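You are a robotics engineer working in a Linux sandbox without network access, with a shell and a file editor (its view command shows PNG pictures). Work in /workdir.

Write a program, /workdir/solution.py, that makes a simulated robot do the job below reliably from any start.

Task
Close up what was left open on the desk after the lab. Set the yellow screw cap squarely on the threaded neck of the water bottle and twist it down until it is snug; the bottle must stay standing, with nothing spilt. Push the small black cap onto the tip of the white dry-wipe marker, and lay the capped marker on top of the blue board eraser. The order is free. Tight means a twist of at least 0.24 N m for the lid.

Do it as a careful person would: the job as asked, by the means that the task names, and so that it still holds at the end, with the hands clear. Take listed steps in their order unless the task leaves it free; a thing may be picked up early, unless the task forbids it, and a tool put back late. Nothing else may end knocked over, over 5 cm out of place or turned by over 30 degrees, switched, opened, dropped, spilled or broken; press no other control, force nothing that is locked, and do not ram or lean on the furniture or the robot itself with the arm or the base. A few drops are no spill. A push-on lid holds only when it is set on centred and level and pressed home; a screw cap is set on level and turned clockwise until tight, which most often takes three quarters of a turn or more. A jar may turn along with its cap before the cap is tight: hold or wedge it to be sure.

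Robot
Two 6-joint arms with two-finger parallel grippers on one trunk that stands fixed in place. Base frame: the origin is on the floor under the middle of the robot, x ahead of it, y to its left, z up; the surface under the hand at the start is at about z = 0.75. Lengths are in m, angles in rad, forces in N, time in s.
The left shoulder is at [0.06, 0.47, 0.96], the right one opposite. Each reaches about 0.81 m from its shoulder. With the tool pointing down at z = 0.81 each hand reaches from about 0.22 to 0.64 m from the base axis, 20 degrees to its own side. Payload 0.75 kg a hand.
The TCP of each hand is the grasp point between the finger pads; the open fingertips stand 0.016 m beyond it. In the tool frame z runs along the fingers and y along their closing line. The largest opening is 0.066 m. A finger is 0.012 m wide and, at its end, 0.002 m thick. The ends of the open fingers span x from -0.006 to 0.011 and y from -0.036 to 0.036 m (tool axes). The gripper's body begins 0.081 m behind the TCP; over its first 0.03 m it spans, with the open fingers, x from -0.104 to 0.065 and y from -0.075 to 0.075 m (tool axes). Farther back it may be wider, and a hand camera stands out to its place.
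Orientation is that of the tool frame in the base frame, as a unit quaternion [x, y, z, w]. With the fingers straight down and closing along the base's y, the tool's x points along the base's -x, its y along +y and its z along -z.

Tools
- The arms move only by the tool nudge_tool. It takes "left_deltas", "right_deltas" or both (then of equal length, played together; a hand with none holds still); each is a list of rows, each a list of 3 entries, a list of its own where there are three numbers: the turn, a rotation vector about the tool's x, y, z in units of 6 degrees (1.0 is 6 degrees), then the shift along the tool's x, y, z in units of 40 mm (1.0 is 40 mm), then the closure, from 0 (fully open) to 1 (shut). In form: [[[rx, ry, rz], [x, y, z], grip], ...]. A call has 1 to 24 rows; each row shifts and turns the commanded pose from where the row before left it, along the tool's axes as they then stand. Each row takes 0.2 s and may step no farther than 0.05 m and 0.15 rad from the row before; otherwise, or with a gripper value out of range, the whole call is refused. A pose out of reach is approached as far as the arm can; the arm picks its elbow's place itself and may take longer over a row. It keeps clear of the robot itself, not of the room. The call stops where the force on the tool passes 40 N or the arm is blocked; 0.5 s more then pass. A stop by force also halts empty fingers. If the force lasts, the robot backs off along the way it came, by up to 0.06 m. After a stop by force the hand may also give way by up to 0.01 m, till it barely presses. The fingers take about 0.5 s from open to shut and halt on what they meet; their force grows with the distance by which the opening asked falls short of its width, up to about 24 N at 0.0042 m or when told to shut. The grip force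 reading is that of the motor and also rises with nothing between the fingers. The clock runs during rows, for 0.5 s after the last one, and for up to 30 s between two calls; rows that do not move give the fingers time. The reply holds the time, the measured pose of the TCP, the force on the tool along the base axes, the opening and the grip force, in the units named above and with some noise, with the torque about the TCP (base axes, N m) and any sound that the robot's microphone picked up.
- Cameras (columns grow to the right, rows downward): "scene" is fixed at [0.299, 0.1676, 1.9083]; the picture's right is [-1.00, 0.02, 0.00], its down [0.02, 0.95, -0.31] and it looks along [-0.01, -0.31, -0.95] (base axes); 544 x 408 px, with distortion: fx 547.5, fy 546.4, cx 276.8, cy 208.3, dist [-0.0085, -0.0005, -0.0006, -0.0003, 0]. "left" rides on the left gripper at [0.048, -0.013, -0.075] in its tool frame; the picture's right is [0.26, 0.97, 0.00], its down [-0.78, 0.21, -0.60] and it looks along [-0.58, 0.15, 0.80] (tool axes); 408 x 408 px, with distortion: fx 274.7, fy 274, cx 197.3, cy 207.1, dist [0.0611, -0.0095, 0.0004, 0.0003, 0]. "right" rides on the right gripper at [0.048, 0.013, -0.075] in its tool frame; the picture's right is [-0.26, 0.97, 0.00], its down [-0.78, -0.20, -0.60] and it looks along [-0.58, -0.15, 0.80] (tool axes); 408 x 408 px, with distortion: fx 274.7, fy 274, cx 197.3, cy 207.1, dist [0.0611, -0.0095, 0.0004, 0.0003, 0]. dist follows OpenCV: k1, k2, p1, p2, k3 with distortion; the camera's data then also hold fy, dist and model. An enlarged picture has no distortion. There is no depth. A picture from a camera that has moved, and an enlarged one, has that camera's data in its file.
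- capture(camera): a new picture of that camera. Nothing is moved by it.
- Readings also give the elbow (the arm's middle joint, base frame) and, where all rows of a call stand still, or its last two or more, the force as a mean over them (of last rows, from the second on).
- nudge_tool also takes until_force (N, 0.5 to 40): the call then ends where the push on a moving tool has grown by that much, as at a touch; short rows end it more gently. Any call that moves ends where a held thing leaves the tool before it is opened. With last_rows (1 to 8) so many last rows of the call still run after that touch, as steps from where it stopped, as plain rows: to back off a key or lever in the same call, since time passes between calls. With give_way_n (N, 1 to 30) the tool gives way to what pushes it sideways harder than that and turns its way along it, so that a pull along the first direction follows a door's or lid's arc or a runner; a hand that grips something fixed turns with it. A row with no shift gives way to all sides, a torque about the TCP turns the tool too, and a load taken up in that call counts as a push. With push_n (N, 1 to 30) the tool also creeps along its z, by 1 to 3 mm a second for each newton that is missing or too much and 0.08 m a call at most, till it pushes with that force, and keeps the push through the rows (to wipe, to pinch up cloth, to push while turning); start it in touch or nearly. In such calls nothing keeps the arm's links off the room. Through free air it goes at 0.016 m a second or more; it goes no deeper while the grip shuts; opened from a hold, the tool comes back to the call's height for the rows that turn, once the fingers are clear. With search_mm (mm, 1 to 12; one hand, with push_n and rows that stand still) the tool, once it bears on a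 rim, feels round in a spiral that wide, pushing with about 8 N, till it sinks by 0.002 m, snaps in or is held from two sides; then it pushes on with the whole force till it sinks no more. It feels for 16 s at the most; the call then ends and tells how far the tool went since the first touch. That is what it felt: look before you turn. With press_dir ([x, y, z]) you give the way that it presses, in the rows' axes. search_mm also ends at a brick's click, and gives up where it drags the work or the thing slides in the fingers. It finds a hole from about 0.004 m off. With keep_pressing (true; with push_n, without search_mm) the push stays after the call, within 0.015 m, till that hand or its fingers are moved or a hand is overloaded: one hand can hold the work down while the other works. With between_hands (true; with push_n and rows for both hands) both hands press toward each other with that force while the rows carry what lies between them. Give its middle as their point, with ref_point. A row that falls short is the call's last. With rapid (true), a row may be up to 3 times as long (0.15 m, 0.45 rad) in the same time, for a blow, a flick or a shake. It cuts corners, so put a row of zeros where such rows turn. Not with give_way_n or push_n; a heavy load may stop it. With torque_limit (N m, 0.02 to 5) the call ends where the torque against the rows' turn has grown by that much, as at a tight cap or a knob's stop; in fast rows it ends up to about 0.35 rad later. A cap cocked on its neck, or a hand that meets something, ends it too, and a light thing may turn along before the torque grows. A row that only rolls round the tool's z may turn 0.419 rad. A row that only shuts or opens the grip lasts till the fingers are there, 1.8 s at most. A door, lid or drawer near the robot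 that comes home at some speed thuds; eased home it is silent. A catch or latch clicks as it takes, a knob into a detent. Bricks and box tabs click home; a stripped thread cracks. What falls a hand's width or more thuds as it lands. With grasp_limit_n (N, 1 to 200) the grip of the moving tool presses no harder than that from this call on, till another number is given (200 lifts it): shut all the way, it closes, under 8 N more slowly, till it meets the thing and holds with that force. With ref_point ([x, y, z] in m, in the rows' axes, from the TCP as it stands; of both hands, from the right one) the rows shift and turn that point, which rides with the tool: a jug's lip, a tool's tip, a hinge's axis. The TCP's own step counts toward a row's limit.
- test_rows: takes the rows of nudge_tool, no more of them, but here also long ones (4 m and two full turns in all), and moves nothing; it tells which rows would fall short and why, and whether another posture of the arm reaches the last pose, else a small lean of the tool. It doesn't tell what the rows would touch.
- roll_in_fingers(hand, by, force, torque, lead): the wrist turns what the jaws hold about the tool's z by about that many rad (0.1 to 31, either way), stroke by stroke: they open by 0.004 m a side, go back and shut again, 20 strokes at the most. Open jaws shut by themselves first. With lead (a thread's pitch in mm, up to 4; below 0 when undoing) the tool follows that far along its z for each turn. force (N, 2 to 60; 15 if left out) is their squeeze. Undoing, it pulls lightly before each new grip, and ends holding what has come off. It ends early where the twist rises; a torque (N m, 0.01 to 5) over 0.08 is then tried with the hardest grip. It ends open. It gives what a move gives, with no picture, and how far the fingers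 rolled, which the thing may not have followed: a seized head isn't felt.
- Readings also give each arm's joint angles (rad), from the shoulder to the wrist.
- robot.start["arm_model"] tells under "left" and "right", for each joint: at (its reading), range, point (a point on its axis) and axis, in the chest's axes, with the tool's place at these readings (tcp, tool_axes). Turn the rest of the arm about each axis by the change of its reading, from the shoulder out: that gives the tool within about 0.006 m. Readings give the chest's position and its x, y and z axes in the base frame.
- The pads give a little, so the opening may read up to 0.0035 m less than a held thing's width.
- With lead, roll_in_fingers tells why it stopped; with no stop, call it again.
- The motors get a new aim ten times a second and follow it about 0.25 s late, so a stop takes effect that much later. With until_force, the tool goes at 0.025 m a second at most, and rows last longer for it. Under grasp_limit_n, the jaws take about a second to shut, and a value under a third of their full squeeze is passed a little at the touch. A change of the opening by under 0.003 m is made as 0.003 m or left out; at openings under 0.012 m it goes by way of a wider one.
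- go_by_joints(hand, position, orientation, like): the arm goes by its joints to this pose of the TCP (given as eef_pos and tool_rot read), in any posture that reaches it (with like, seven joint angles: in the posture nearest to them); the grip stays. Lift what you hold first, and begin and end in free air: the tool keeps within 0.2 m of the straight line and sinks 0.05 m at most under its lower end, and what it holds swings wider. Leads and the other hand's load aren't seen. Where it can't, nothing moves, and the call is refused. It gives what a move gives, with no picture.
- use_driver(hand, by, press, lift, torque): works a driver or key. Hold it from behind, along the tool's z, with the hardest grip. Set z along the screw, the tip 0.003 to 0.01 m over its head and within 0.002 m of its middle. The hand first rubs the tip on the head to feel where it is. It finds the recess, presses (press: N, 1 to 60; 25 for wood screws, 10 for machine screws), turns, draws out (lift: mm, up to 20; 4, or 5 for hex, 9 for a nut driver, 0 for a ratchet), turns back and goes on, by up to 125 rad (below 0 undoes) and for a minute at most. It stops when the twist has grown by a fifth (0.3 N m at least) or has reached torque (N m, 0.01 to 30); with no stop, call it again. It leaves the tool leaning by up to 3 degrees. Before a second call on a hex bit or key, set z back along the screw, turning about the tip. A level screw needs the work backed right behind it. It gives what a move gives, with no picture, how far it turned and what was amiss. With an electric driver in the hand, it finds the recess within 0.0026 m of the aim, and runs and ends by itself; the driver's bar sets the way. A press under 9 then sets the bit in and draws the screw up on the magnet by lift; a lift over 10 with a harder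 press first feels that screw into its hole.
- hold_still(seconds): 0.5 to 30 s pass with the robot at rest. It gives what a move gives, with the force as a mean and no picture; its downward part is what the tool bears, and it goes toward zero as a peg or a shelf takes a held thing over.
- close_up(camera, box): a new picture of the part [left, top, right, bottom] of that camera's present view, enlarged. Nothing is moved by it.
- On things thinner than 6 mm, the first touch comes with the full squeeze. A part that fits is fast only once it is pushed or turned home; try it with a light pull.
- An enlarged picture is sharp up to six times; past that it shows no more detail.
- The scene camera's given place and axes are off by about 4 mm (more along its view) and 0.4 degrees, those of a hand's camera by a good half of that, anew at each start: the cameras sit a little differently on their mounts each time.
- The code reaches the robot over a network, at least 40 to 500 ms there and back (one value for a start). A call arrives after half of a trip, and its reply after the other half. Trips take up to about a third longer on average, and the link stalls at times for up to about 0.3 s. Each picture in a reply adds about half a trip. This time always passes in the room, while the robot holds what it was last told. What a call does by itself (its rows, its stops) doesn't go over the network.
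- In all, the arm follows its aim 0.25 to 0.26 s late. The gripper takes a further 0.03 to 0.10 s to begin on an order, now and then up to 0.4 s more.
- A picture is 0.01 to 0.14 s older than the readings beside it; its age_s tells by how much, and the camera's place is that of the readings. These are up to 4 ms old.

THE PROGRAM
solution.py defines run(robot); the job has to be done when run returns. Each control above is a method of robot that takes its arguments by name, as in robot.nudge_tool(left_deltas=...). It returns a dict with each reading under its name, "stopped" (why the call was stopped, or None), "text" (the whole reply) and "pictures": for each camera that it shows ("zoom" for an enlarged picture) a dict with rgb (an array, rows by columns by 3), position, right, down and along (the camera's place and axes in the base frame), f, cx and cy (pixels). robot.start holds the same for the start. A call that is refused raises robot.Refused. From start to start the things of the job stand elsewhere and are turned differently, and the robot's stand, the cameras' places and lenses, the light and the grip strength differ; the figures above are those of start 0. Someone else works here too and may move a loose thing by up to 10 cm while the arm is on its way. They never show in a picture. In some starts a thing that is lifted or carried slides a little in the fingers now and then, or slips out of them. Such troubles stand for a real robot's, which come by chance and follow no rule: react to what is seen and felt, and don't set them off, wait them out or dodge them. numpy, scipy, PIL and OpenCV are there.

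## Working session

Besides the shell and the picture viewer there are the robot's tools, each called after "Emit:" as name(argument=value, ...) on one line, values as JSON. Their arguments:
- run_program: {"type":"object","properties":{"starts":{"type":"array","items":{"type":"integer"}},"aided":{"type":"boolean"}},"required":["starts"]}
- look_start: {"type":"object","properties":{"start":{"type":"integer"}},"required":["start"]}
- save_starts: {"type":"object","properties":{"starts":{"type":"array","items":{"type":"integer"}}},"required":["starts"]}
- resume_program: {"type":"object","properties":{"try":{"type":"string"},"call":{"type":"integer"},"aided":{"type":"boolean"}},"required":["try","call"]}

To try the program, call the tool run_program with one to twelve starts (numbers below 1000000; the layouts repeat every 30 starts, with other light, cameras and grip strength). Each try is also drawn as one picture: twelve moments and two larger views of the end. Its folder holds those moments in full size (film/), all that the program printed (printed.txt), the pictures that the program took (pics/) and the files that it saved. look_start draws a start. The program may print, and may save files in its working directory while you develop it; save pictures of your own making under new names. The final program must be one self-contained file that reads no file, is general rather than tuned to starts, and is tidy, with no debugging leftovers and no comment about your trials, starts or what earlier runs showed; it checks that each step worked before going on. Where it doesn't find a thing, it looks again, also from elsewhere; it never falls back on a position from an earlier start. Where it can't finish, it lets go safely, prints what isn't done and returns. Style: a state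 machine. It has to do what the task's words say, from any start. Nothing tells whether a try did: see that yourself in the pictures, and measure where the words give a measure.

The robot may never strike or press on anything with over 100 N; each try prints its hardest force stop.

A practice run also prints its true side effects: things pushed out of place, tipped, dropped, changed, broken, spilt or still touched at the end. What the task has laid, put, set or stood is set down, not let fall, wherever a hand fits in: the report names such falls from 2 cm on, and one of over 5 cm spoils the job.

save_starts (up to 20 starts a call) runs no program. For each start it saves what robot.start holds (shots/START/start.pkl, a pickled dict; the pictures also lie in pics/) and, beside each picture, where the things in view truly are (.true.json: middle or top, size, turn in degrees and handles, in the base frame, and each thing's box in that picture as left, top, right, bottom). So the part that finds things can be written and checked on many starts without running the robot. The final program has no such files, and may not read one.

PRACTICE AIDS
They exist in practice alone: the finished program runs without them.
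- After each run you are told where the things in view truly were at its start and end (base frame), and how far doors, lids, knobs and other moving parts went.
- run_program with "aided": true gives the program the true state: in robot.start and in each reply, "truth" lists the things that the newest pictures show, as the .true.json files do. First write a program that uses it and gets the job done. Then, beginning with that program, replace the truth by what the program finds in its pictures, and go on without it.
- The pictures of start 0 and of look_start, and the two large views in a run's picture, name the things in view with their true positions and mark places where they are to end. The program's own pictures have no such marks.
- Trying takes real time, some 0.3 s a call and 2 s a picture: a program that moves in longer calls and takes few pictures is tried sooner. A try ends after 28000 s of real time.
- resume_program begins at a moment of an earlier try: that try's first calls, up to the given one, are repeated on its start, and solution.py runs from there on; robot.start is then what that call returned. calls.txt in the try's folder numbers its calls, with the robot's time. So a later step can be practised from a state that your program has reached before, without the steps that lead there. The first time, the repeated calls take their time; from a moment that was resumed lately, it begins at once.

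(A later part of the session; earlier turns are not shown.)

```bash
cd /workdir && cat src/e_plan.py
```

```text
# ------------------------------------------------------------------ planning

PADS = np.array([3.5, 0.0, 11.0]) * MM
BACK_OFF = 0.04
PLATFORM_TOP = 0.834
LONGEST_REACH = 0.53
LOAD_MARGIN, WIDE_MARGIN, NARROW_MARGIN = 5 * MM, 8 * MM, 2 * MM


def hold(angle, spot, depth):
    """A thing's pose in the tool frame: its axis at `angle` from the fingers', the pads `spot` along it."""
    axes = rot_y(angle)
    return Pose([PADS[0], 0, depth] - spot * axes[:, 2], axes)


def top_hold(tips):
    """A hold from straight above, with the fingertips so high over the thing's foot."""
    return hold(np.pi, tips, FINGERTIP)


def side_holds(shape, degrees, spots):
    """Holds across a round thing that keep the fingertips off the desk while it lies."""
    reach = min(shape.radius, 9.5 * MM) - 2 * MM
    return [hold(a, spot, FINGERTIP - (reach - 5 * MM * abs(np.cos(a))) / abs(np.sin(a)))
            for a in np.array(degrees) * DEG for spot in spots]


def width_in(shape, held):
    """How wide the thing is between the pads."""
    return 2 * np.interp(held.local(PADS)[2], shape.heights, shape.radii)


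def opening_for(shape, held):
    return min(width_in(shape, held) + 0.016, FULL_OPENING)


def is_bottle(shape):
    return shape in (BOTTLE, CLOSED_BOTTLE)


def lift_for(shape):
    return 0.009 if is_bottle(shape) else 0.045


def tool_for(pose, held, closing):
    """The tool pose that has a round thing at `pose`, with the fingers closing about along `closing`."""
    return Pose(pose.p, frame(pose.axis, closing)) @ Pose(held.p, frame(held.axis, [0, 1, 0])).inverse()


def tools_for(pose, held):
    if abs(pose.axis[2]) > 0.9:
        lines = [heading(a) for a in np.arange(0, 2 * np.pi, np.pi / 12)]
    else:
        lines = [pose.R[:, 0], -pose.R[:, 0]]
    return [tool for tool in (tool_for(pose, held, line) for line in lines) if tool.axis[2] < -0.1]


def backed(tool, distance=BACK_OFF):
    return tool.moved(-distance * tool.axis)


def raised(tool, distance):
    return tool.moved(distance * UP)


Grasp = namedtuple("Grasp", "held tool ease")
Transfer = namedtuple("Transfer", "thing grasp goal tool support")


class Room:
    """What stands where, and which poses and ways of the arms keep clear of it."""

    def __init__(self, things):
        self.things = things
        self.bare, self.platform_edge = None, 0.19
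        self.other_arm = None
        self.patience = 0
        self.random = np.random.default_rng(0)

    @contextmanager
    def supposing(self, thing, pose):
        actual, thing.pose = thing.pose, pose
        try:
            yield
        finally:
            thing.pose = actual

    def without(self, thing, question):
        """The answer to a question if the thing were not there."""
        with self.supposing(thing, None):
            return question()

    def mind(self, arm, tool):
        """Takes the arm that does not move, at this tool pose, as an obstacle."""
        points = arm.bulk(joints_for(arm.shoulder, tool), tool, FULL_OPENING)[0]
        skin = points[-10:, None] + 0.04 * np.vstack([np.eye(3), -np.eye(3)])
        self.other_arm = cKDTree(np.vstack([points, skin.reshape(-1, 3)]))

    def placed(self):
        return [thing for thing in self.things if thing.pose is not None]

    def support_of(self, thing):
        """What a thing lies on, if that is not the desk."""
        is_raised = thing.lies and thing.middle[2] > DESK_Z + ERASER.length
        return next((other for other in self.placed() if is_raised and other.shape is ERASER), None)

    def unblocked(self, view, thing):
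        """The view, with the other things marked that stand in front of this one."""
        def distance(other):
            return np.linalg.norm(other.middle - view.pose.p)

        return without(view, [other for other in self.placed()
                              if other is not self.support_of(thing) and distance(other) < distance(thing)])

    def find_platform(self, views):
        """Measures where the edge of the robot's own platform lies on the desk map."""
        rim = Outline(box(30, 130, 0, 0), grey_edge, 0.06,
                      lambda points, eye: (points[:, 0] > 0.0299) & (np.abs(points[:, 1]) < 0.129))
        fit = fit_outline(views, [rim], lambda x: Pose([0.147 + x[0], -0.34, PLATFORM_TOP]), [0.05], 0.02)
        if fit.holds(0.1, 0.6):
            self.platform_edge = fit.pose.p[0] + 0.034

    def map_bare_desk(self, views):
        """Notes for each place how far the bare desk top reaches around it; the job's things don't count."""
        bare = Grid.votes(views, lambda rgb, wood: is_wood(rgb), DESK_Z) > 0.4
        for thing in self.placed():
            bare |= (thing.gap(Grid.points(DESK_Z + 5 * MM)) < 0.012).reshape(bare.shape)
        self.bare = Grid.distances(shrink(grow(bare, 7), 7))

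    def spots(self, thing, needed, ample, near):
        """Places on the desk with `needed` room around them; roomy ones (up to `ample`) and near ones first."""
        points = Grid.points(DESK_Z + 5 * MM, 8)
        with self.supposing(thing, None):
            room = np.minimum(Grid.read(self.bare, points), self.gap(points, arms=False))
        merit = np.minimum(room, ample) - 0.1 * np.linalg.norm(near[:2] - points[:, :2], axis=1)
        return [points[k] for k in np.argsort(-merit) if room[k] >= needed]

    def nearby_places(self, thing, home, reach):
        """Poses on the bare desk within `reach` of a home pose, those farthest from the other things first."""
        places = []
        for pose in (home.moved(share * reach * heading(a)) for share in (0.6, 1) for a in np.arange(12) * np.pi / 6):
            with self.supposing(thing, pose):
                points = pose.place(thing.shape.points)
                room = min(thing.gap(other.pose.place(other.shape.points)).min()
                           for other in self.placed() if other is not thing)
            if room > 0.01 and Grid.read(self.bare, points).min() > 0:
                places.append((room, pose))
        return [pose for _, pose in sorted(places, key=lambda place: -place[0])]

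    def gap(self, points, support=None, arms=True):
        """The distance of points from the things, the robot's platform, and the rim of the working space."""
        x, y, z = points.T
        gaps = [corner_gap(x - self.platform_edge, z - PLATFORM_TOP), corner_gap(y + 0.495, z - 0.94),
                np.minimum(0.67 - x - y, 1.14 - x + y) / np.sqrt(2)]
        gaps += [thing.gap(points) for thing in self.placed() if thing is not support]
        if arms and self.other_arm is not None:
            gaps.append(self.other_arm.query(points, distance_upper_bound=0.09)[0] - 0.012)
        return np.min(gaps, 0)

    @staticmethod
    def posture(arm, tool):
        """Joint angles for a tool pose if the arm takes it with ease, else None."""
        q = joints_for(arm.shoulder, tool)
        if q is None or np.any(q < JOINT_LOW + 0.14) or np.any(q > JOINT_HIGH - 0.14):
            return None
        return q if q[2] > 0.86 and q[4] > 0.26 and abs(q[3]) < 2.45 else None

    def clearance(self, arm, tool, opening, load=None, support=None, q=None):
        """How much more room than needed the arm and its load (points in the tool frame) have."""
        q = self.posture(arm, tool) if q is None else q
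        if q is None:
            return -1.0
        points, beside, above = arm.bulk(q, tool, opening)
        low = points[:, 2] - DESK_Z if support is None else np.minimum(points[:, 2] - DESK_Z, support.gap(points))
        spare, headroom = np.min(self.gap(points, support) - beside), np.min(low - above)
        if load is not None:
            carried = tool.place(load)
            spare = min(spare, np.min(self.gap(carried, support)) - LOAD_MARGIN)
            headroom = min(headroom, carried[:, 2].min() - DESK_Z + 3 * MM)
            if Grid.read(self.bare, carried.mean(0))[0] <= 0:
                headroom = min(headroom, -2 * MM)
        return spare if headroom >= 0 else min(spare, headroom)

    def ease(self, arm, thing, held, tool, support=None, taking=False):
        """How well the hand can leave the thing, or take it, at this tool pose; None if it cannot."""
        q, opening = self.posture(arm, tool), opening_for(thing.shape, held)
        if q is None:
            return None
        with self.supposing(thing, tool @ held):
            if any(self.clearance(arm, backed(tool, d), opening, None, support) < 0 for d in (0, 0.02, BACK_OFF)):
                return None
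        load = None if taking else held.place(thing.shape.points)
        with self.supposing(thing, None):
            spare = min(self.clearance(arm, raised(tool, d), opening, load, support)
                        for d in (0, lift_for(thing.shape)))
        if spare < 0:
            return None
        return min(spare, 0.02) / 0.02 + min(q[4], 0.7) + min(q[2], 1.1) - 0.1 * abs(q[3]) - 0.03 * abs(q[5])

    def grasps(self, arm, thing, holds, allowed=None):
        """The ways to take a thing while the hand's camera looks down on it, the easiest first."""
        found = []
        for rank, held in enumerate(holds):
            squarely = [tool_for(thing.pose, held, side * thing.pose.R[:, 1]) for side in (1, -1)]
            for tool in squarely if thing.shape is ERASER else tools_for(thing.pose, held):
                if (tool @ arm.camera).axis[2] < -0.3 and (allowed is None or allowed(tool)):
                    ease = self.ease(arm, thing, held, tool, self.support_of(thing), taking=True)
                    if ease is not None:
                        found.append(Grasp(held, tool, ease - 0.03 * rank))
        return sorted(found, key=lambda grasp: -grasp.ease)

    def transfer(self, arm, thing, grasps, goals, support=None, then=None):
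        """A way to move the thing to the first of the goals from which `then` is possible; or None."""
        lift = lift_for(thing.shape)
        for goal in goals if grasps else []:
            self.patience -= 1
            if self.patience < 0:
                break
            options = []
            for grasp, tool in self.pairings(thing, grasps, goal):
                ease = self.ease(arm, thing, grasp.held, tool, support)
                if ease is not None:
                    options.append((grasp.ease + ease - 0.1 * effort(arm, grasp.tool, tool), grasp, tool))
            with self.supposing(thing, goal):
                if not options or (then is not None and not then()):
                    continue
            for _, grasp, tool in sorted(options, key=lambda option: -option[0])[:3]:
                with self.supposing(thing, None):
                    if self.route(arm, raised(grasp.tool, lift), raised(tool, lift), width_in(thing.shape, grasp.held),
                                  grasp.held.place(thing.shape.points), is_bottle(thing.shape), narrow=False):
                        return Transfer(thing, grasp, goal, tool, support)
        return None

    @staticmethod
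    def pairings(thing, grasps, goal):
        """Grasps, each with a tool pose that has the thing at the goal. Bottle and eraser are never turned."""
        if is_bottle(thing.shape) or thing.shape is ERASER:
            return [(grasp, grasp.tool.moved(goal.p - thing.pose.p)) for grasp in grasps[:6]]
        return [(grasp, tool) for grasp in grasps[:14] for tool in tools_for(goal, grasp.held)]

    def is_clear(self, arm, legs, start, goal, opening, load, margin):
        """Whether a way is clear; the margin is reached only at some distance from its ends."""
        poses = [pose for leg in legs for pose in leg]
        slack = min(0.0, self.clearance(arm, start, opening, load, q=joints_for(arm.shoulder, start)))
        for index in self.random.permutation(len(poses)):
            pose = poses[index]
            q = joints_for(arm.shoulder, pose)
            if q is None or q[2] < 0.78 or q[4] < 0.2 or np.any(q < JOINT_LOW + 0.1) or np.any(q > JOINT_HIGH - 0.1):
                return False
            gone, left = (np.linalg.norm(pose.gap_to(end) * [1, 1, 1, 0.1, 0.1, 0.1]) for end in (start, goal))
            if self.clearance(arm, pose, opening, load, q=q) < min(margin, 0.2 * left, 0.2 * gone + slack) - 1e-4:
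                return False
        return True

    def detours(self, arm, start, goal, narrow):
        """Lists of waypoints, from plain and low ones to wide and high ones, each with the margin to keep."""
        direct = leg_between(arm, start, goal)
        top, tries = max(start.p[2], goal.p[2]), 800 if narrow else 120
        yield [], WIDE_MARGIN
        for attempt in range(tries if direct else 0):
            wide, high = 0.02 + 0.002 * (attempt % 55), 0.003 * max(0, min(attempt - 40, 100))
            if attempt % 4 == 0 and top + high > min(start.p[2], goal.p[2]) + 0.02:
                points = [raised(end, top + high - end.p[2]) for end in (start, goal)]
                points = [pose.moved(flat(arm.shoulder - pose.p) * self.random.uniform(0, wide)) for pose in points]
            else:
                picks = sorted(self.random.integers(len(direct), size=1 + attempt % 2))
                points = [direct[k].moved(flat(self.random.normal(0, wide, 3)) + UP * self.random.uniform(
                    0, top + high - direct[k].p[2] + 1e-6), UP * self.random.normal(0, 6 * wide)) for k in picks]
            yield points, WIDE_MARGIN if attempt < 200 else NARROW_MARGIN

    def bottle_track(self, arm, ends, margin):
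        """The corners of a short track for the bottle over the bare desk, along the middle of narrow passes."""
        gaps = np.min([self.gap(Grid.points(DESK_Z + height), arms=False) for height in (0.01, 0.037)], 0)
        free, points = Grid.distances(gaps.reshape(self.bare.shape) > LOAD_MARGIN + margin), Grid.points(DESK_Z, 2)
        room = np.min([Grid.read(free, points) - BOTTLE.radius, Grid.read(self.bare, points),
                       LONGEST_REACH - np.linalg.norm((points - arm.shoulder)[:, :2], axis=1)], 0)
        points, room = points[room > 0, :2], room[room > 0]
        tree = cKDTree(points)
        steps = tree.sparse_distance_matrix(tree, 5 * Grid.CELL, output_type="coo_matrix")
        steps.data *= 1 + 0.015 / (room[steps.col] + MM)
        first, last = tree.query(np.array(ends)[:, :2])[1]
        onward, track = dijkstra(steps, indices=last, return_predecessors=True)[1], [first]
        while onward[track[-1]] >= 0:
            track.append(onward[track[-1]])
        return cv2.approxPolyDP(points[track].astype(np.float32), 2 * MM, False)[1:-1, 0]

    def level_detours(self, arm, start, goal, load, narrow):
        """Lists of waypoints that neither lift nor turn the bottle, each with the margin to keep."""
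        ends = [pose.place(load.mean(0)) for pose in (start, goal)]
        for margin in np.linspace(WIDE_MARGIN, 0, 4)[:4 if narrow else 3]:
            yield [], margin
            yield [start.moved(flat(corner) - flat(ends[0])) for corner in self.bottle_track(arm, ends, margin)], margin

    def route(self, arm, start, goal, opening, load=None, level=False, narrow=True):
        """A clear way between two tool poses as a list of legs, or None. A narrow way is the last choice."""
        for points, margin in (self.level_detours(arm, start, goal, load, narrow) if level
                               else self.detours(arm, start, goal, narrow)):
            stops = [start, *points, goal]
            legs = [leg_between(arm, first, second) for first, second in zip(stops, stops[1:])]
            if all(legs) and self.is_clear(arm, legs, start, goal, opening, load, margin):
                return legs
        return None


def effort(arm, first, second):
    return np.abs(joints_for(arm.shoulder, first) - joints_for(arm.shoulder, second)).sum()


def leg_between(arm, first, second):
    """Tool poses on a straight line, turned as they are when the joints go evenly."""
    q0, q1 = joints_for(arm.shoulder, first), joints_for(arm.shoulder, second)
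    if q0 is None or q1 is None:
        return []
    count = int(max(np.linalg.norm(second.p - first.p) / 0.025, np.linalg.norm(q1 - q0) / 0.13)) + 1
    return [Pose(first.p + t * (second.p - first.p), chain(arm.shoulder, q0 + t * (q1 - q0))[0].R)
            for t in np.arange(1, count + 1) / count]
```

```bash
cd /workdir && cat src/d_things.py; cat dev/t_731.py dev/t_731b.py dev/t_capfit.py
```

```text
# -------------------------------------------------------------------- things

def between(low, high):
    return lambda points, eye: (points[:, 2] >= low * MM - 1e-6) & (points[:, 2] <= high * MM + 1e-6)


def facing(points, eye):
    return points[:, :2] @ unit(eye[:2]) > -2 * MM


def from_below(points, eye):
    return np.full(len(points), unit(eye)[2] < -0.45)


def beside_clip(points, eye):
    """The part of the marker cap's outline that its clip, which lies along y, never covers."""
    on_rim = np.abs(points[:, 2] - 17 * MM) > 15 * MM
    return points[:, 1] < np.where(on_rim, 8.5 * MM, 4.5 * MM)


def box(x, y, low, high):
    return np.array([[a * x, b * y, z] for a in (-1, 1) for b in (-1, 1) for z in (low, high)]) * MM


class Shape:
    """A thing's bulk, as (radius, z) pairs in millimetres, and the parts whose outlines show.

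    With `stretch` it is not round but drawn out along x by so much to either side.
    `core` holds points that always show in the thing's own colour.
    """

    def __init__(self, profile, parts, stretch=0, core=None):
        self.radii, self.heights = np.array(profile, float).T * MM
        self.parts, self.stretch = parts, stretch * MM
        self.radius, self.length = self.radii[0], self.heights[-1]
        levels = np.linspace(0, self.length, int(self.length / 0.012) + 2)
        self.points = np.vstack([ring(np.interp(z, self.heights, self.radii), z, 12) for z in levels])
        self.core = np.outer(np.linspace(0.15, 0.8, 12) * self.length, UP) if core is None else core
        if stretch:
            half_length, half_width, height = stretch + profile[0][0], profile[0][0], profile[-1][1]
            self.points = np.vstack([box(half_length * share, half_width, 0, height) for share in (1, 0.6, 0.2)])

    def gap(self, points):
        """The distance of points, in the thing's own frame, from its bulk; below 0 inside."""
        x, y, z = np.abs(points[:, 0]), np.abs(points[:, 1]), points[:, 2]
        across = np.maximum(x - self.stretch, y) if self.stretch else np.hypot(x, y)
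        return corner_gap(across - np.interp(z, self.heights, self.radii), np.maximum(-z, z - self.length))


def corner_gap(a, b):
    return np.hypot(np.maximum(a, 0), np.maximum(b, 0)) + np.minimum(np.maximum(a, b), 0)


NECK_TOP, LID_SEAT = 0.213, 0.204
NIB_TOP, NOSE_TOP, CAP_SEAT = 0.123, 0.111, 0.1
LID_BODY, CAP_BODY = turned((15.7, 0), (15.35, 11.2), (14, 12.7)), turned((9.5, 0), (9.5, 34))
COLLAR = Outline(turned((15.4, 198.2), (16, 199.2), (15.4, 200.2)), yellow_edge, 0.12, facing)
BARREL = [Outline(turned((8, 0), (8.5, 3), (8.5, 21)), white_edge, 0.15, between(0, 20)),
          Outline(turned((8.7, 20), (8.7, 83)), white_edge, 0.15, between(21, 82)),
          Border(8.7, 83, -1, black_edge, 0.2)]
NOSE = [Border(8.6, 92, 1, black_edge, 0.2), Outline(turned((8.5, 92), (8.5, 100)), white_edge, 0.15, between(93, 99)),
        Outline(turned((6, 101), (5.5, 113)), white_edge, 0.15, between(103, 112))]

LID = Shape([(15.7, 0), (15.7, 13)],
            [Outline(LID_BODY, yellow_edge, 0.12), Outline(turned((13.8, 0)), black_edge, 0.08, from_below)],
            core=turned((12, 6)))
CAP = Shape([(9.5, 0), (11, 8), (11, 34)], [Outline(CAP_BODY, black_edge, 0.12, beside_clip)])
BOTTLE = Shape([(32, 0), (32, 125), (27, 147), (14, 186), (16, 199), (14, 202), (14, 213)], [COLLAR],
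               core=COLLAR.body)
CLOSED_BOTTLE = Shape([(32, 0), (32, 125), (27, 147), (14, 186), (16, 199), (16, 218)],
                      [Outline(LID_BODY + LID_SEAT * UP, yellow_edge, 0.12, between(208, 220)), COLLAR],
                      core=turned((8, 216)))
MARKER = Shape([(8.5, 0), (8.5, 99), (5.6, 101), (5.6, 113), (2.5, 123)], BARREL + NOSE)
CAPPED_MARKER = Shape([(8.5, 0), (8.5, 99), (11, 108), (11, 134)],
                      BARREL + NOSE[:1] + [Outline(CAP_BODY + CAP_SEAT * UP, black_edge, 0.12, between(103, 135))])
ERASER = Shape([(22.5, 0), (22.5, 28)],
               [Outline(np.vstack([box(54, 21.5, 0, 25), box(51, 19, 25, 28)]), black_edge, 0.15)],
               stretch=32.5, core=np.vstack([box(x, 13, 26, 26) for x in (15, 30, 45)]))


class Thing:
    """A thing of the job; its pose has the origin in its foot and z along its axis."""

    def __init__(self, name, shape, colour, least_merit):
        self.name, self.shape, self.colour, self.least_merit = name, shape, colour, least_merit
        self.pose, self.alarms = None, 0

    def find(self, views, *shapes):
        """Takes the pose and the shape that match the views best; the pose is None if none does."""
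        matches = [(self.least_merit, self.shape, None)]
        for shape in shapes or [self.shape]:
            for score, guess in guesses(shape, views) + [(0.6, self.pose)] * (self.pose is not None):
                fit = fit_resting(views, shape, guess, 5 * MM)
                matches.append((score * fit.agreed, shape, fit.pose))
        _, self.shape, self.pose = max(matches, key=lambda match: match[0])

    def gap(self, points):
        return self.shape.gap(self.pose.local(points))

    def share_in(self, view):
        """The share of its outline that a view shows."""
        edges = np.vstack([part.edges(view, self.pose)[0] for part in self.shape.parts])
        return view.shows(self.pose.place(edges)).mean()

    def bareness(self, view):
        """The share of the thing's place at which the view shows bare wood instead."""
        points = self.pose.place(self.shape.core)
        colours = view.colours(points)
        return np.mean(view.shows(points) & is_wood(colours[None])[0] & (self.colour(colours, view.wood) < 0.2))

    def is_gone(self, view):
        return self.bareness(view) > (0.4 if self.shape is ERASER else 0.97)

    @property
    def middle(self):
        return self.pose.place(UP * self.shape.length / 2)

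    @property
    def upright(self):
        return self.pose.axis[2] > 0.9

    @property
    def toppled(self):
        return self.pose is not None and not self.upright

    @property
    def lies(self):
        return abs(self.pose.axis[2]) < 0.9


def without(view, things):
    """The view, with these things marked as hiding what lies behind them."""
    view = copy.copy(view)
    for thing in things:
        view.hide(thing.pose.place(thing.shape.points), 2)
    return view


def standing(spot, angle=0.0):
    return Pose([spot[0], spot[1], DESK_Z], rot_z(angle))


def lying(shape, spot, angle, level=DESK_Z):
    """The pose on its side, with the middle over `spot` and the axis toward `angle`."""
    middle = np.array([spot[0], spot[1], level + shape.radius])
    return Pose(middle - heading(angle) * shape.length / 2, frame(heading(angle), UP))


def reversed_pose(shape, pose):
    """The pose that fills the same place with the ends changed over."""
    return pose @ Pose(UP * shape.length, rot_y(np.pi))


def fit_resting(views, shape, guess, search):
    """Fits a thing that may have been shifted and turned on what it rests on."""
    middle = guess.place(UP * shape.length / 2)
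    round_top = abs(guess.axis[2]) > 0.9 and not shape.stretch

    def pose_of(x):
        return Pose(middle + [x[0], x[1], 0], rot_z(x[2])) @ Pose(guess.p - middle, guess.R)

    return fit_outline(views, shape.parts, pose_of, np.array([search, search, 1e-4 if round_top else 0.1]), search)


# ------------------------------------------------------------ finding things

def is_yellow(rgb, wood):
    r, g, b = channels(rgb)
    return ((g - (r + b) / 2 - 2 * np.maximum(g - r, 0)) / (r + 20) - 0.025) / 0.06


def is_blue(rgb, wood):
    return (-redness(rgb) - 0.08) / 0.08


def is_black(rgb, wood):
    return (0.55 - channels(rgb).max(0) / wood[0]) / 0.15


def is_white(rgb, wood):
    return (whiteness(rgb) - whiteness(wood) - 0.25) / 0.2


class Grid:
    """A grid over the part of the desk that the right hand works on."""

    CELL, ORIGIN, SIZE = 2 * MM, np.array([0.14, -0.56]), (290, 360)
    TO_METRES = np.array([[CELL, 0, ORIGIN[0]], [0, CELL, ORIGIN[1]], [0, 0, 1]])

    @classmethod
    def votes(cls, views, colour, z):
        """For each cell at this height, the share of the views that see the colour there."""
        total, weight = 0.0, 0.2
        for view in views:
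            layers = np.dstack([np.clip(colour(view.rgb, view.wood), 0, 1) * ~view.hidden, ~view.hidden])
            seen = cv2.warpPerspective(layers.astype(np.float32), view.homography(z) @ cls.TO_METRES, cls.SIZE,
                                       flags=cv2.INTER_LINEAR | cv2.WARP_INVERSE_MAP)
            total, weight = total + seen[..., 0], weight + seen[..., 1]
        return total / weight

    @classmethod
    def read(cls, values, points):
        cells = np.round((np.atleast_2d(points)[:, :2] - cls.ORIGIN) / cls.CELL).astype(int)
        column, row = np.clip(cells, 0, np.array(cls.SIZE) - 1).T
        return values[row, column]

    @classmethod
    def distances(cls, mask):
        """How far each cell lies within the mask."""
        return cv2.distanceTransform(mask.astype(np.uint8), cv2.DIST_L2, 5) * cls.CELL

    @classmethod
    def points(cls, z, every=1):
        """The cells' middles, row by row."""
        x, y = np.meshgrid(np.arange(0, cls.SIZE[0], every), np.arange(0, cls.SIZE[1], every))
        return np.stack([x.ravel(), y.ravel(), np.zeros(x.size)], -1) * cls.CELL + np.r_[cls.ORIGIN, z]

    @classmethod
    def peaks(cls, votes, length, width, hole=0, count=3):
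        """The best places and angles for a patch of this size (mm); round if it has no length."""
        span = int(max(length, width) / 2 * MM / cls.CELL) + 8
        x, y = np.meshgrid(*[np.arange(-span, span + 1) * cls.CELL / MM] * 2)
        angles = np.arange(0, np.pi, np.pi / 24) if length else [0.0]
        scores = []
        for a in angles:
            u, v = np.abs(x * np.cos(a) + y * np.sin(a)), np.abs(y * np.cos(a) - x * np.sin(a))
            out = np.maximum(u - length / 2, v - width / 2) if length else np.hypot(x, y) - width / 2
            inside, around = (out < 0) & (np.hypot(x, y) >= hole / 2), (out > 4) & (out < 11)
            scores.append(cv2.filter2D(votes, -1, inside / inside.sum() - around / around.sum()))
        best, which = np.max(scores, 0), np.argmax(scores, 0)
        for _ in range(count):
            row, column = np.unravel_index(best.argmax(), best.shape)
            if best[row, column] < 0.15:
                return
            yield best[row, column], cls.ORIGIN + cls.CELL * np.array([column, row]), angles[which[row, column]]
            cv2.circle(best, (int(column), int(row)), span, 0, -1)


def coverage(views, colour, points):
    """The share of the points' images that have the colour."""
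    shares = [np.clip(colour(view.colours(points), view.wood), 0, 1)[view.shows(points)] for view in views]
    return np.concatenate(shares).sum() / max(1, sum(map(len, shares)))


def darkness(views, marker, z):
    """How much darker than its barrel a marker's side looks at this place along its axis."""
    contrasts = []
    for view in views:
        side = 8 * MM * unit(flat(marker.local(view.pose.p)))
        spot = marker.place([rot_z(a) @ side + (z + d) * UP for a in (-0.5, 0, 0.5) for d in (-MM, 0, MM)])
        barrel = marker.place(np.outer(np.linspace(0.01, 0.078, 12), UP) + side)
        if view.shows(spot).all():
            bright = np.max(lightness(view.colours(barrel))[view.shows(barrel)], initial=lightness(view.wood))
            contrasts.append(bright - np.median(lightness(view.colours(spot))))
    return np.mean(contrasts) if contrasts else 0.0


def shows_band(view, marker):
    return view.shows(marker.place(turned((8.7, 76), (8.7, 99)))).all()


def band_contrast(views, marker):
    """How well a marker's black band, with white to both sides, is where this pose has it."""
    band, *beside = (darkness(views, marker, z) for z in (0.0875, 0.079, 0.096))
    return band - max(beside)


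def guesses(shape, views):
    """Poses at which the views show the colour of a thing with this shape in its size, each with a score."""
    length, width = shape.length / MM, 2 * shape.radius / MM

    def peaks(colour, height, *patch):
        return Grid.peaks(Grid.votes(views, colour, DESK_Z + height * MM), *patch)

    def upright(*sought):
        return [(score, standing(spot, angle)) for score, spot, angle in peaks(*sought)]

    if shape is ERASER:
        return upright(is_blue, 22, 106, 43)
    if shape is BOTTLE:
        return upright(is_yellow, 199, 0, 33, 25)
    if shape is CLOSED_BOTTLE:
        return upright(is_yellow, 211, 0, 32)
    if shape in (LID, CAP):
        colour = is_yellow if shape is LID else is_black
        found = upright(colour, length / 2, 0, width)
        if shape is LID:
            found += [(score, reversed_pose(shape, pose)) for score, pose in found]
        return found + [(score, lying(shape, spot, angle))
                        for score, spot, angle in peaks(colour, width / 2, length, width)]
    found = upright(is_white, 100, 0, width) if shape is MARKER else upright(is_black, 122, 0, 19)
    for level in (DESK_Z, DESK_Z + ERASER.length):
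        for score, spot, angle in peaks(is_white, (level - DESK_Z) / MM + width / 2, 83, width):
            for way in (angle, angle + np.pi):
                pose = lying(shape, spot + heading(way)[:2] * (shape.length / 2 - 0.0415), way, level)
                band = max(band_contrast(views, pose.moved(slip * MM * pose.axis)) for slip in (-4, -2, 0, 2, 4))
                found.append((score * np.clip(0.3 + band, 0.2, 1), pose))
    return found


def end_on(shape, pose, eye):
    """How squarely an eye looks at a thing's top (1) or at its foot (-1)."""
    return unit(pose.local(eye) - UP * shape.length / 2)[2]


def by_mouth(view, shape, pose):
    """The cap's pose with its foot at the mouth, which shows as a dark hollow within a brighter rim."""
    squareness, radius = end_on(shape, pose, view.pose.p), shape.radius / MM
    z = shape.length / MM * (squareness > 0)
    inside, rim = (pose.place(turned(*[(r, z) for r in radii]))
                   for radii in (np.linspace(0.3, 1, 3) * (radius - 4.7), [radius - 1.5]))
    if abs(squareness) < 0.4 or view.shows(inside).mean() < 0.7:
        return pose
    inside, rim = (np.log(view.colours(points)[view.shows(points), 1] + 5) for points in (inside, rim))
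    hollow = np.median(rim) + np.median(inside) - 2 * np.percentile(inside, 5) > 0.5
    return reversed_pose(shape, pose) if hollow == (squareness > 0) else pose


def by_clip(view, cap):
    """An upright cap's pose with y toward the clip, whose end stands out and looks like the cap's top."""
    top, *around = (np.log(view.colours(cap.place(turned(circle))) + 15)
                    for circle in ((6, 34), (10.4, 32.3), (11, 32.3)))
    change = np.array(around) - np.median(top, 0)
    unlike = np.sum(np.linalg.norm(change, axis=-1) + 4 * np.abs(change[..., 0] - change[..., 2]), 0)
    unlike = unlike + np.roll(unlike, 1) + np.roll(unlike, -1)
    return Pose(cap.p, frame(cap.axis, cap.R @ ring(1, 0)[np.argmin(unlike)]))
from h import *
import json
from PIL import Image
def pic(run,n):
    d=json.load(open(f'/workdir/runs/{run}/pics/{n:03d}_zoom.json')); d['rgb']=np.array(Image.open(f'/workdir/runs/{run}/pics/{n:03d}_zoom.png').convert('RGB')); return View(d)
def failing():
    out=[]
    for f in sorted(glob.glob('/workdir/runs/051_start731/pics/*_zoom.json')):
        d=json.load(open(f))
        if d['f']>900 and np.linalg.norm(np.array(d['position'])-[0.3426,-0.103,0.9521])<0.012: out.append(pic('051_start731',int(os.path.basename(f)[:3])))
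    return out
c=[c for c in cases('052_start731') if c['call']==92][0]
V=failing()
for v in V: v.pose=c['views'][0].pose
def guess_for(v):
    dark=(v.rgb.max(2)<70); dark[:60]=dark[-60:]=0; dark[:,:60]=dark[:,-60:]=0
    px=np.argwhere(shrink(dark,25)).mean(0)[::-1]; p=v.on_level(px,DESK_Z+0.034)
    return Pose([p[0],p[1],DESK_Z],c['guess'].R)
if __name__=='__main__':
    print(len(V),c['views'][0].pose.p,c['views'][0].pose.R[:,2],c['guess'].R[:,1])
    ims=[ov.overlay(c['views'][0],CAP.parts,c['fit'].pose,240,text='052 %.2f'%c['fit'].agreed)]
    for v in V:
        f=fit_resting([v],CAP,guess_for(v),8*MM); ims.append(ov.overlay(v,CAP.parts,f.pose,240,text='%.2f %.2f'%(f.in_sight,f.agreed))); print('%.2f'%f.agreed,end=' ')
    ov.sheet(ims[:6],6)
from t_731 import *
v=V[0]; g=fit_resting([v],CAP,guess_for(v),8*MM).pose
up=unit(flat(v.pose.p-g.p)); side=np.cross(UP,up)
ims=[]
for clip in (0,30,-30,90,180):
    print('clip',clip)
    for a in (-3,-1.5,0,1.5,3):
        row=[]
        for b in (-3,-2,-1,0,1,2,3):
            f=fit_resting([v],CAP,Pose(g.p+a*MM*side+b*MM*up,g.R@rot_z(clip*DEG)),8*MM); row.append('%.2f(%.1f)'%(f.agreed,np.linalg.norm(f.pose.p-g.p)*1e3))
            if f.agreed<0.33 and len(ims)<6: ims.append(ov.overlay(v,CAP.parts,f.pose,240,text='%d %.0f %.0f %.2f'%(clip,a,b,f.agreed)))
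        print('  ',a,' '.join(row))
if ims: ov.sheet(ims,6)
import sys,glob,pickle
from h import *
rows=[]
for f in sorted(glob.glob('/workdir/runs/0[3-5]*/cases.pkl')):
    try: C=pickle.load(open(f,'rb'))
    except Exception as e: continue
    for c in C:
        if c['kind']=='fit_resting':
            v=c['views'][0]; sh=SHAPES[c['shape']]
            rows.append((c['shape']+(' up' if c['fit'].pose.axis[2]>.9 else ' lie'),f.split('/')[-2],c['call'],c['fit'].in_sight,c['fit'].agreed,end_on(sh,c['fit'].pose,v.pose.p),np.linalg.norm(v.pose.p-c['fit'].pose.p)))
for k in sorted({r[0] for r in rows}):
    R=sorted([r for r in rows if r[0]==k],key=lambda r:r[4]); a=np.array([r[4] for r in R]); s=np.array([r[3] for r in R])
    print(k,len(R),'agreed pct 0,2,10,50',np.percentile(a,[0,2,10,50]),'sight',np.percentile(s,[0,2,10]))
    print('    ',' | '.join('%s@%d %.2f/%.2f e%.2f d%.2f'%(r[1][1:].replace('_start',':'),*r[2:]) for r in R[:5]))
```

```bash
cd /workdir && cat src/b_vision.py
```

```text
# ------------------------------------------------------------------ pictures

class View:
    """An undistorted picture with the pose of its camera."""

    def __init__(self, picture):
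        self.K = np.array([[picture["f"], 0, picture["cx"]],
                           [0, picture.get("fy", picture["f"]), picture["cy"]], [0, 0, 1.0]])
        self.rgb = np.ascontiguousarray(picture["rgb"])
        self.size = self.rgb.shape[1::-1]
        if "dist" in picture:
            maps = cv2.initUndistortRectifyMap(self.K, np.array(picture["dist"], float), None,
                                               self.K, self.size, cv2.CV_32FC1)
            self.rgb = cv2.remap(self.rgb, *maps, cv2.INTER_CUBIC)
        axes = np.array([picture["right"], picture["down"], picture["along"]]).T
        self.pose = Pose(picture["position"], Rotation.from_matrix(axes).as_matrix())
        self.hidden = np.zeros(self.size[::-1], bool)
        wood = self.rgb[is_wood(self.rgb)]
        self.wood = np.median(wood, 0) if len(wood) > 500 else np.array([190.0, 145.0, 105.0])

    def project(self, points):
        d = self.pose.local(points) @ self.K.T
        return d[..., :2] / np.maximum(d[..., 2:], 1e-4)

    def rays(self, pixels):
        pixels = np.asarray(pixels, float)
        straight = np.concatenate([pixels, np.ones_like(pixels[..., :1])], -1)
        return straight @ np.linalg.inv(self.K).T @ self.pose.R.T

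    def on_level(self, pixels, z=DESK_Z):
        d = self.rays(pixels)
        return self.pose.p + d * (z - self.pose.p[2]) / np.minimum(d[..., 2:], -1e-6)

    def homography(self, z=DESK_Z):
        x, y, height = self.pose.p
        return self.K @ self.pose.R.T @ np.array([[1, 0, -x], [0, 1, -y], [0, 0, z - height]])

    def pixels(self):
        return np.stack(np.meshgrid(np.arange(self.size[0]), np.arange(self.size[1])), -1)

    def pixel_size(self, point):
        return np.maximum(self.pose.local(point)[..., 2], 0.01) / self.K[0, 0]

    def shows(self, points, margin=3):
        u = np.round(self.project(np.atleast_2d(points))).astype(int)
        inside = np.all((u >= margin) & (u < np.array(self.size) - margin), -1)
        inside[inside] = ~self.hidden[u[inside, 1], u[inside, 0]]
        return inside

    def colours(self, points):
        pixels = self.project(points).astype(np.float32)
        return cv2.remap(self.rgb, pixels[None, :, 0], pixels[None, :, 1], cv2.INTER_LINEAR)[0].astype(np.float32)

    def hide(self, points, margin):
        """Marks the outline of a convex part as hiding what lies behind it."""
        points = points[self.pose.local(points)[:, 2] > 5 * MM]
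        if len(points) >= 3:
            hull = cv2.convexHull(np.clip(self.project(points), -2e4, 2e4).astype(np.int32))
            mask = cv2.fillConvexPoly(np.zeros(self.hidden.shape, np.uint8), hull, 1)
            self.hidden = self.hidden | grow(mask, 2 * margin + 1)


def shrink(mask, n):
    return cv2.erode(mask.astype(np.uint8), np.ones((n, n), np.uint8), borderValue=0) > 0


def grow(mask, n):
    return cv2.dilate(mask.astype(np.uint8), np.ones((n, n), np.uint8)) > 0


def blur(image, sigma, mask=None):
    if mask is None:
        return cv2.GaussianBlur(image, (0, 0), sigma)
    weight = mask.astype(np.float32)
    return blur(image * weight, sigma) / (blur(weight, sigma) + 1e-4)


def channels(rgb):
    return np.moveaxis(np.asarray(rgb, np.float32), -1, 0)


def is_wood(rgb):
    r, g, b = channels(blur(rgb, 1.0))
    return (r > 60) & (r - b > 0.13 * r) & (r > 1.04 * g) & (b > 0.3 * r)


def lightness(rgb):
    return np.log(np.maximum(np.asarray(rgb, np.float32) @ np.float32([0.2, 0.45, 0.35]), 0) + 10)


def grain(shade, mask):
    detail = blur(shade, 0.8, mask) - blur(shade, 4.0, mask)
    contrast = np.sqrt(blur(detail * detail, 12, mask) + 0.004 ** 2)
    return np.clip(detail / contrast, -2.5, 2.5) * mask


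class DeskMap:
    """The desk top's wood grain seen from above. It tells where a hand camera truly is."""

    CELL, ORIGIN, SIZE = 0.5 * MM, np.array([0.05, -0.7]), (1800, 2000)

    def __init__(self):
        self.to_metres = np.array([[self.CELL, 0, self.ORIGIN[0]],
                                   [0, self.CELL, self.ORIGIN[1]], [0, 0, 1]])
        self.shade = np.zeros(self.SIZE[::-1], np.float32)
        self.wood = np.zeros(self.SIZE[::-1], bool)

    def add(self, view):
        """Fills in the wood that this view shows and the map lacks."""
        warp = view.homography() @ self.to_metres
        rays = view.rays(view.pixels())
        sharp = (DESK_Z - view.pose.p[2]) / np.minimum(rays[..., 2], -1e-6) < 1.6 * MM * view.K[0, 0]
        usable = shrink(is_wood(view.rgb) & ~view.hidden & sharp, 5).astype(np.uint8)
        wood = cv2.warpPerspective(usable, warp, self.SIZE, flags=cv2.WARP_INVERSE_MAP) > 0
        shade = cv2.warpPerspective(lightness(view.rgb), warp, self.SIZE,
                                    flags=cv2.INTER_CUBIC | cv2.WARP_INVERSE_MAP)
        coarse = blur(shade[::4, ::4].copy(), 5, wood[::4, ::4])
        new = wood & ~self.wood
        self.shade[new] = (shade - cv2.resize(coarse, self.SIZE))[new]
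        self.wood |= wood

    def expected(self, view):
        """The grain as this view should show it, and where it is known."""
        warp = view.homography() @ self.to_metres
        triple = np.array([[3, 0, 1], [0, 3, 1], [0, 0, 1.0]])
        large = cv2.warpPerspective(self.shade, triple @ warp, (3 * view.size[0], 3 * view.size[1]))
        shade = cv2.resize(large, view.size, interpolation=cv2.INTER_AREA)
        known = cv2.warpPerspective(self.wood.astype(np.uint8), warp, view.size,
                                    flags=cv2.INTER_NEAREST) > 0
        rays = view.rays(view.pixels())
        known &= rays[..., 2] < -0.25 * np.linalg.norm(rays, axis=-1)
        return grain(shade, known), known

    def match_patches(self, view, seen, wood, reach, half=18, step=14):
        """Moves the view's pose to where most patches of grain agree; gives their number."""
        expected = np.pad(self.expected(view)[0], reach)
        cover = cv2.blur(wood.astype(np.float32), (2 * half + 1,) * 2)
        pairs = []
        for y in range(half, view.size[1] - half, step):
            for x in range(half, view.size[0] - half, step):
                if cover[y, x] < 0.85:
                    continue
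                patch = seen[y - half:y + half + 1, x - half:x + half + 1]
                window = expected[y - half:y + half + 2 * reach + 1, x - half:x + half + 2 * reach + 1]
                score = cv2.matchTemplate(window, patch, cv2.TM_CCORR) / ((patch * patch).sum() + 1)
                row, column = np.unravel_index(score.argmax(), score.shape)
                if score[row, column] > 0.35:
                    pairs.append((x, y, x + column - reach, y + row - reach))
        if len(pairs) < 12:
            return 0
        pairs = np.array(pairs, float)
        pixels, points = pairs[:, :2].copy(), view.on_level(pairs[:, 2:])
        found, _, _, agreeing = cv2.solvePnPRansac(
            points, pixels, view.K, None, iterationsCount=1500, reprojectionError=2.0,
            confidence=0.9999, flags=cv2.SOLVEPNP_AP3P)
        if not found or len(agreeing) < 10:
            return 0
        pixels, points, start = pixels[agreeing.ravel()], points[agreeing.ravel()], view.pose

        def misfit(x):
            view.pose = start.moved(x[:3], x[3:])
            return np.r_[(view.project(points) - pixels).ravel(), x[:3] / 0.01, x[3:] / 0.05]

        misfit(least_squares(misfit, np.zeros(6)).x)
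        return len(agreeing)

    def align(self, view, seen, wood):
        """Polishes the view's pose pixel by pixel; gives the share that matches and the pose's covariance."""
        local = view.rays(view.pixels()) @ view.pose.R
        seen_slope = np.gradient(seen)
        for _ in range(8):
            expected, known = self.expected(view)
            use = shrink(known & wood, 3)
            if use.sum() < 5000:
                break
            likeness = blur(expected * seen, 8, use) / np.sqrt(
                blur(expected ** 2, 8, use) * blur(seen ** 2, 8, use) + 1e-6)
            x, y = local[use, 0], local[use, 1]
            nearness = local[use] @ view.pose.R[2] / (DESK_Z - view.pose.p[2])
            zero = np.zeros_like(x)
            across = np.stack([nearness, zero, -x * nearness, -x * y, 1 + x * x, -y], -1)
            along = np.stack([zero, nearness, -y * nearness, -1 - y * y, x * y, x], -1)
            first, second = (view.K[0, 0] * (gx[use, None] * across + gy[use, None] * along)
                             for gy, gx in (np.gradient(expected), seen_slope))
            weight = np.clip(likeness[use, None], 0, 1) ** 3
            normal = (first * weight).T @ second
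            normal = (normal + normal.T) / 2
            if np.linalg.eigvalsh(normal)[0] <= 0:
                break
            step = np.linalg.solve(normal, ((first + second) / 2 * weight).T @ (seen - expected)[use])
            view.pose = view.pose.moved(view.pose.R @ step[:3], view.pose.R @ step[3:])
            if step @ normal @ step < 2:
                good, axes = likeness[use] > 0.6, np.kron(np.eye(2), view.pose.R)
                return good.mean() * (good.sum() > 4000), 10 * axes @ np.linalg.inv(normal) @ axes.T
        return 0.0, None

    def locate(self, view):
        """Corrects the view's pose in place; gives its covariance, or None and leaves the pose."""
        wood = shrink(is_wood(view.rgb) & ~view.hidden, 7)
        seen, guess = grain(lightness(view.rgb), wood), view.pose
        matches = [(0.45, None, guess)]
        for reaches in ((6,), (45, 6)):
            view.pose = guess
            if all(self.match_patches(view, seen, wood, reach) for reach in reaches):
                matches.append((*self.align(view, seen, wood), view.pose))
            if matches[-1][0] > 0.7:
                break
        _, covariance, view.pose = max(matches, key=lambda match: match[0])
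        return covariance


# ----------------------------------------------------------- fitting outlines

def yellowness(rgb):
    r, g, b = channels(rgb)
    return (np.minimum(r, 1.25 * g) - b - 1.5 * np.maximum(r - 1.25 * g, 0)) / (r + b + 30)


def redness(rgb):
    r, _, b = channels(rgb)
    return (r - b) / (r + b + 30)


def whiteness(rgb):
    return 0.5 * np.log(np.maximum(channels(rgb)[2], 0) + 10) - 2 * np.abs(redness(rgb))


def blackness(rgb):
    return -0.5 * np.log(np.maximum(channels(rgb)[0], 0) + 15)


def yellow_edge(inner, outer):
    return yellowness(inner) - yellowness(outer)


def black_edge(inner, outer):
    return blackness(inner) - blackness(outer)


def grey_edge(inner, outer):
    return redness(outer) - redness(inner)


def white_edge(inner, outer):
    """White plastic in the shade may be duller than what lies behind it; so any change of colour counts a little."""
    r, g, b = channels(np.log(np.maximum(inner, 0) + 10) - np.log(np.maximum(outer, 0) + 10))
    change = np.sqrt((0.6 * g) ** 2 + (0.7 * (r - b)) ** 2 + (1.5 * (r + b - 2 * g)) ** 2)
    pale = np.clip((whiteness(inner) - 1.5) / 0.3, 0, 1)
    return np.maximum(whiteness(inner) - whiteness(outer), pale * np.minimum(1.5 * change, 0.12 + 0.4 * change))


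def ring(radius, z, n=48):
    a = np.linspace(0, 2 * np.pi, n, endpoint=False)
    return np.stack([radius * np.cos(a), radius * np.sin(a), np.full(n, z)], -1)


def turned(*profile):
    """Points on a round body about z, from (radius, z) pairs in millimetres."""
    return np.vstack([ring(r * MM, z * MM) for r, z in profile])


class Outline:
    """The outline of a convex body, where the edge's `score` is `least` or more; `keep` picks a part of it."""

    def __init__(self, body, score, least, keep=None):
        self.body, self.score, self.least, self.keep = body, score, least, keep

    def edges(self, view, pose):
        """Points of the body that lie on the edge in this view, with the edge's normals."""
        pixels = view.project(pose.place(self.body))
        order = cv2.convexHull(pixels.astype(np.float32), returnPoints=False).ravel()
        order = np.r_[order, order[0]]
        sides = np.diff(pixels[order], axis=0)
        lengths = np.linalg.norm(sides, axis=1) + 1e-9
        ends = np.cumsum(lengths)
        at = np.linspace(0, ends[-1], int(np.clip(ends[-1] / 2.5, 24, 220)), endpoint=False)
        side = np.searchsorted(ends, at, side="right")
        share = (1 - (ends[side] - at) / lengths[side])[:, None]
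        points = self.body[order[side]] * (1 - share) + self.body[order[side + 1]] * share
        normals = np.stack([sides[side, 1], -sides[side, 0]], -1) / lengths[side, None]
        outward = np.sum(normals * (pixels[order[side]] - pixels.mean(0)), 1) > 0
        kept = slice(None) if self.keep is None else self.keep(points, pose.local(view.pose.p))
        return points[kept], np.where(outward[:, None], normals, -normals)[kept]


class Border:
    """A line around a round body, with the outer side of its edge along z (`way` 1) or against it (-1)."""

    def __init__(self, radius, z, way, score, least):
        self.body, self.way, self.score, self.least = turned((radius, z)), way, score, least

    def edges(self, view, pose):
        eye = pose.local(view.pose.p) - self.body
        outward = self.body * [1, 1, 0] / self.body[0, 0]
        points = self.body[np.sum(eye * outward, 1) > 0.45 * np.linalg.norm(eye[:, :2], axis=1)]
        pixels, around, along = (view.project(pose.place(points + step))
                                 for step in (0, 0.01 * np.cross(UP, points), self.way * 0.1 * MM * UP))
        normals = (around - pixels)[:, ::-1] * [1, -1]
        normals *= np.sign(np.sum(normals * (along - pixels), 1, keepdims=True))
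        return points, normals / (np.linalg.norm(normals, axis=1, keepdims=True) + 1e-9)


def find_edges(view, pixels, normals, score, reach, least):
    """How far along each normal the edge lies; NaN where none shows."""
    steps = np.arange(-2 * reach - 7, 2 * reach + 8) / 2
    at = (pixels[:, None] + normals[:, None] * steps[:, None]).astype(np.float32)
    colours = cv2.remap(view.rgb.astype(np.float32), at[..., 0], at[..., 1], cv2.INTER_LINEAR)
    blocked = cv2.remap(view.hidden.astype(np.uint8), at[..., 0], at[..., 1], cv2.INTER_NEAREST,
                        borderValue=1)
    fall = score((colours[:, 2:-12] + colours[:, 4:-10]) / 2, (colours[:, 10:-4] + colours[:, 12:-2]) / 2)
    fall[grow_along(blocked, 9)[:, 7:-7]] = 0
    best = np.argmax(fall * np.exp(-0.5 * (steps[7:-7] / (1.2 * reach + 1)) ** 2), axis=1)
    rows = np.arange(len(best))
    window = colours[rows[:, None], best[:, None] + np.arange(1, 14)]
    inner, outer = window[:, :2].mean(1), window[:, -2:].mean(1)
    contrast = inner - outer
    share = np.einsum("nkc,nc->nk", window - outer[:, None], contrast) / (
        np.sum(contrast ** 2, 1, keepdims=True) + 1)
    offset = steps[best + 7] + (np.clip(share, 0, 1).sum(1) - 6.5) / 2
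    return np.where(fall[rows, best] > least, offset, np.nan)


def grow_along(mask, n):
    return cv2.dilate(mask.astype(np.uint8), np.ones((1, n), np.uint8)) > 0


class Fit:
    """A fitted pose, the share of the outline in sight, and the share of that which agreed."""

    def __init__(self, pose, in_sight=0.0, agreed=0.0):
        self.pose, self.in_sight, self.agreed = pose, in_sight, agreed

    def holds(self, in_sight=0.5, agreed=0.6):
        return self.in_sight >= in_sight and self.agreed >= agreed


def fit_outline(views, parts, pose_of, spread, search):
    """Fits the pose `pose_of(x)` so that the parts' edges lie on edges in the views.

    `spread` tells how far each x may be from zero and `search` how far, in metres, an edge may
    be from its place. Blur and light make outlines swell or shrink a little; that is fitted too.
    Neighbouring edge points err alike, so the spread is given more weight against them.
    """
    spread = np.r_[spread, 0.3 * MM]
    x = np.zeros(len(spread))
    for search_share in (1.0, 0.5, 0.25, 0.0, 0.0):
        pose, found, total, in_sight = pose_of(x[:-1]), [], 0, 0
        for view in views:
            if view.pose.local(pose.p)[2] < 0.02:
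                continue
            size = view.pixel_size(pose.p)
            reach = int(np.clip(search * search_share / size, 2, 40))
            for part in parts:
                points, normals = part.edges(view, pose)
                total += len(points)
                shown = view.shows(pose.place(points)) if len(points) else np.zeros(0, bool)
                if not shown.any():
                    continue
                points, normals = points[shown], normals[shown]
                pixels = view.project(pose.place(points))
                swelling = isinstance(part, Outline) / view.pixel_size(pose.place(points))
                pixels = pixels + normals * x[-1] * swelling[:, None]
                offset = find_edges(view, pixels, normals, part.score, reach, part.least)
                ok = ~np.isnan(offset)
                in_sight += len(points)
                found.append((view, points[ok], normals[ok], pixels[ok] + normals[ok] * offset[ok, None],
                              swelling[ok], max(0.5, 0.25 * MM / size)))
        if sum(len(entry[1]) for entry in found) < 8:
            return Fit(pose)

        def distances(y):
            placed = pose_of(y[:-1])
            return np.concatenate([(np.sum((v.project(placed.place(p)) - e) * n, 1) + y[-1] * s) / noise
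                                   for v, p, n, e, s, noise in found])

        softness = 1 + 6 * search_share

        def misfit(y):
            d = distances(y)
            return np.r_[np.sign(d) * softness * np.sqrt(np.log1p((d / softness) ** 2)), 6 * y / spread]

        x = least_squares(misfit, x, x_scale=spread, max_nfev=25).x
    return Fit(pose_of(x[:-1]), in_sight / total, np.sum(np.abs(distances(x)) < 2.2) / in_sight)
```

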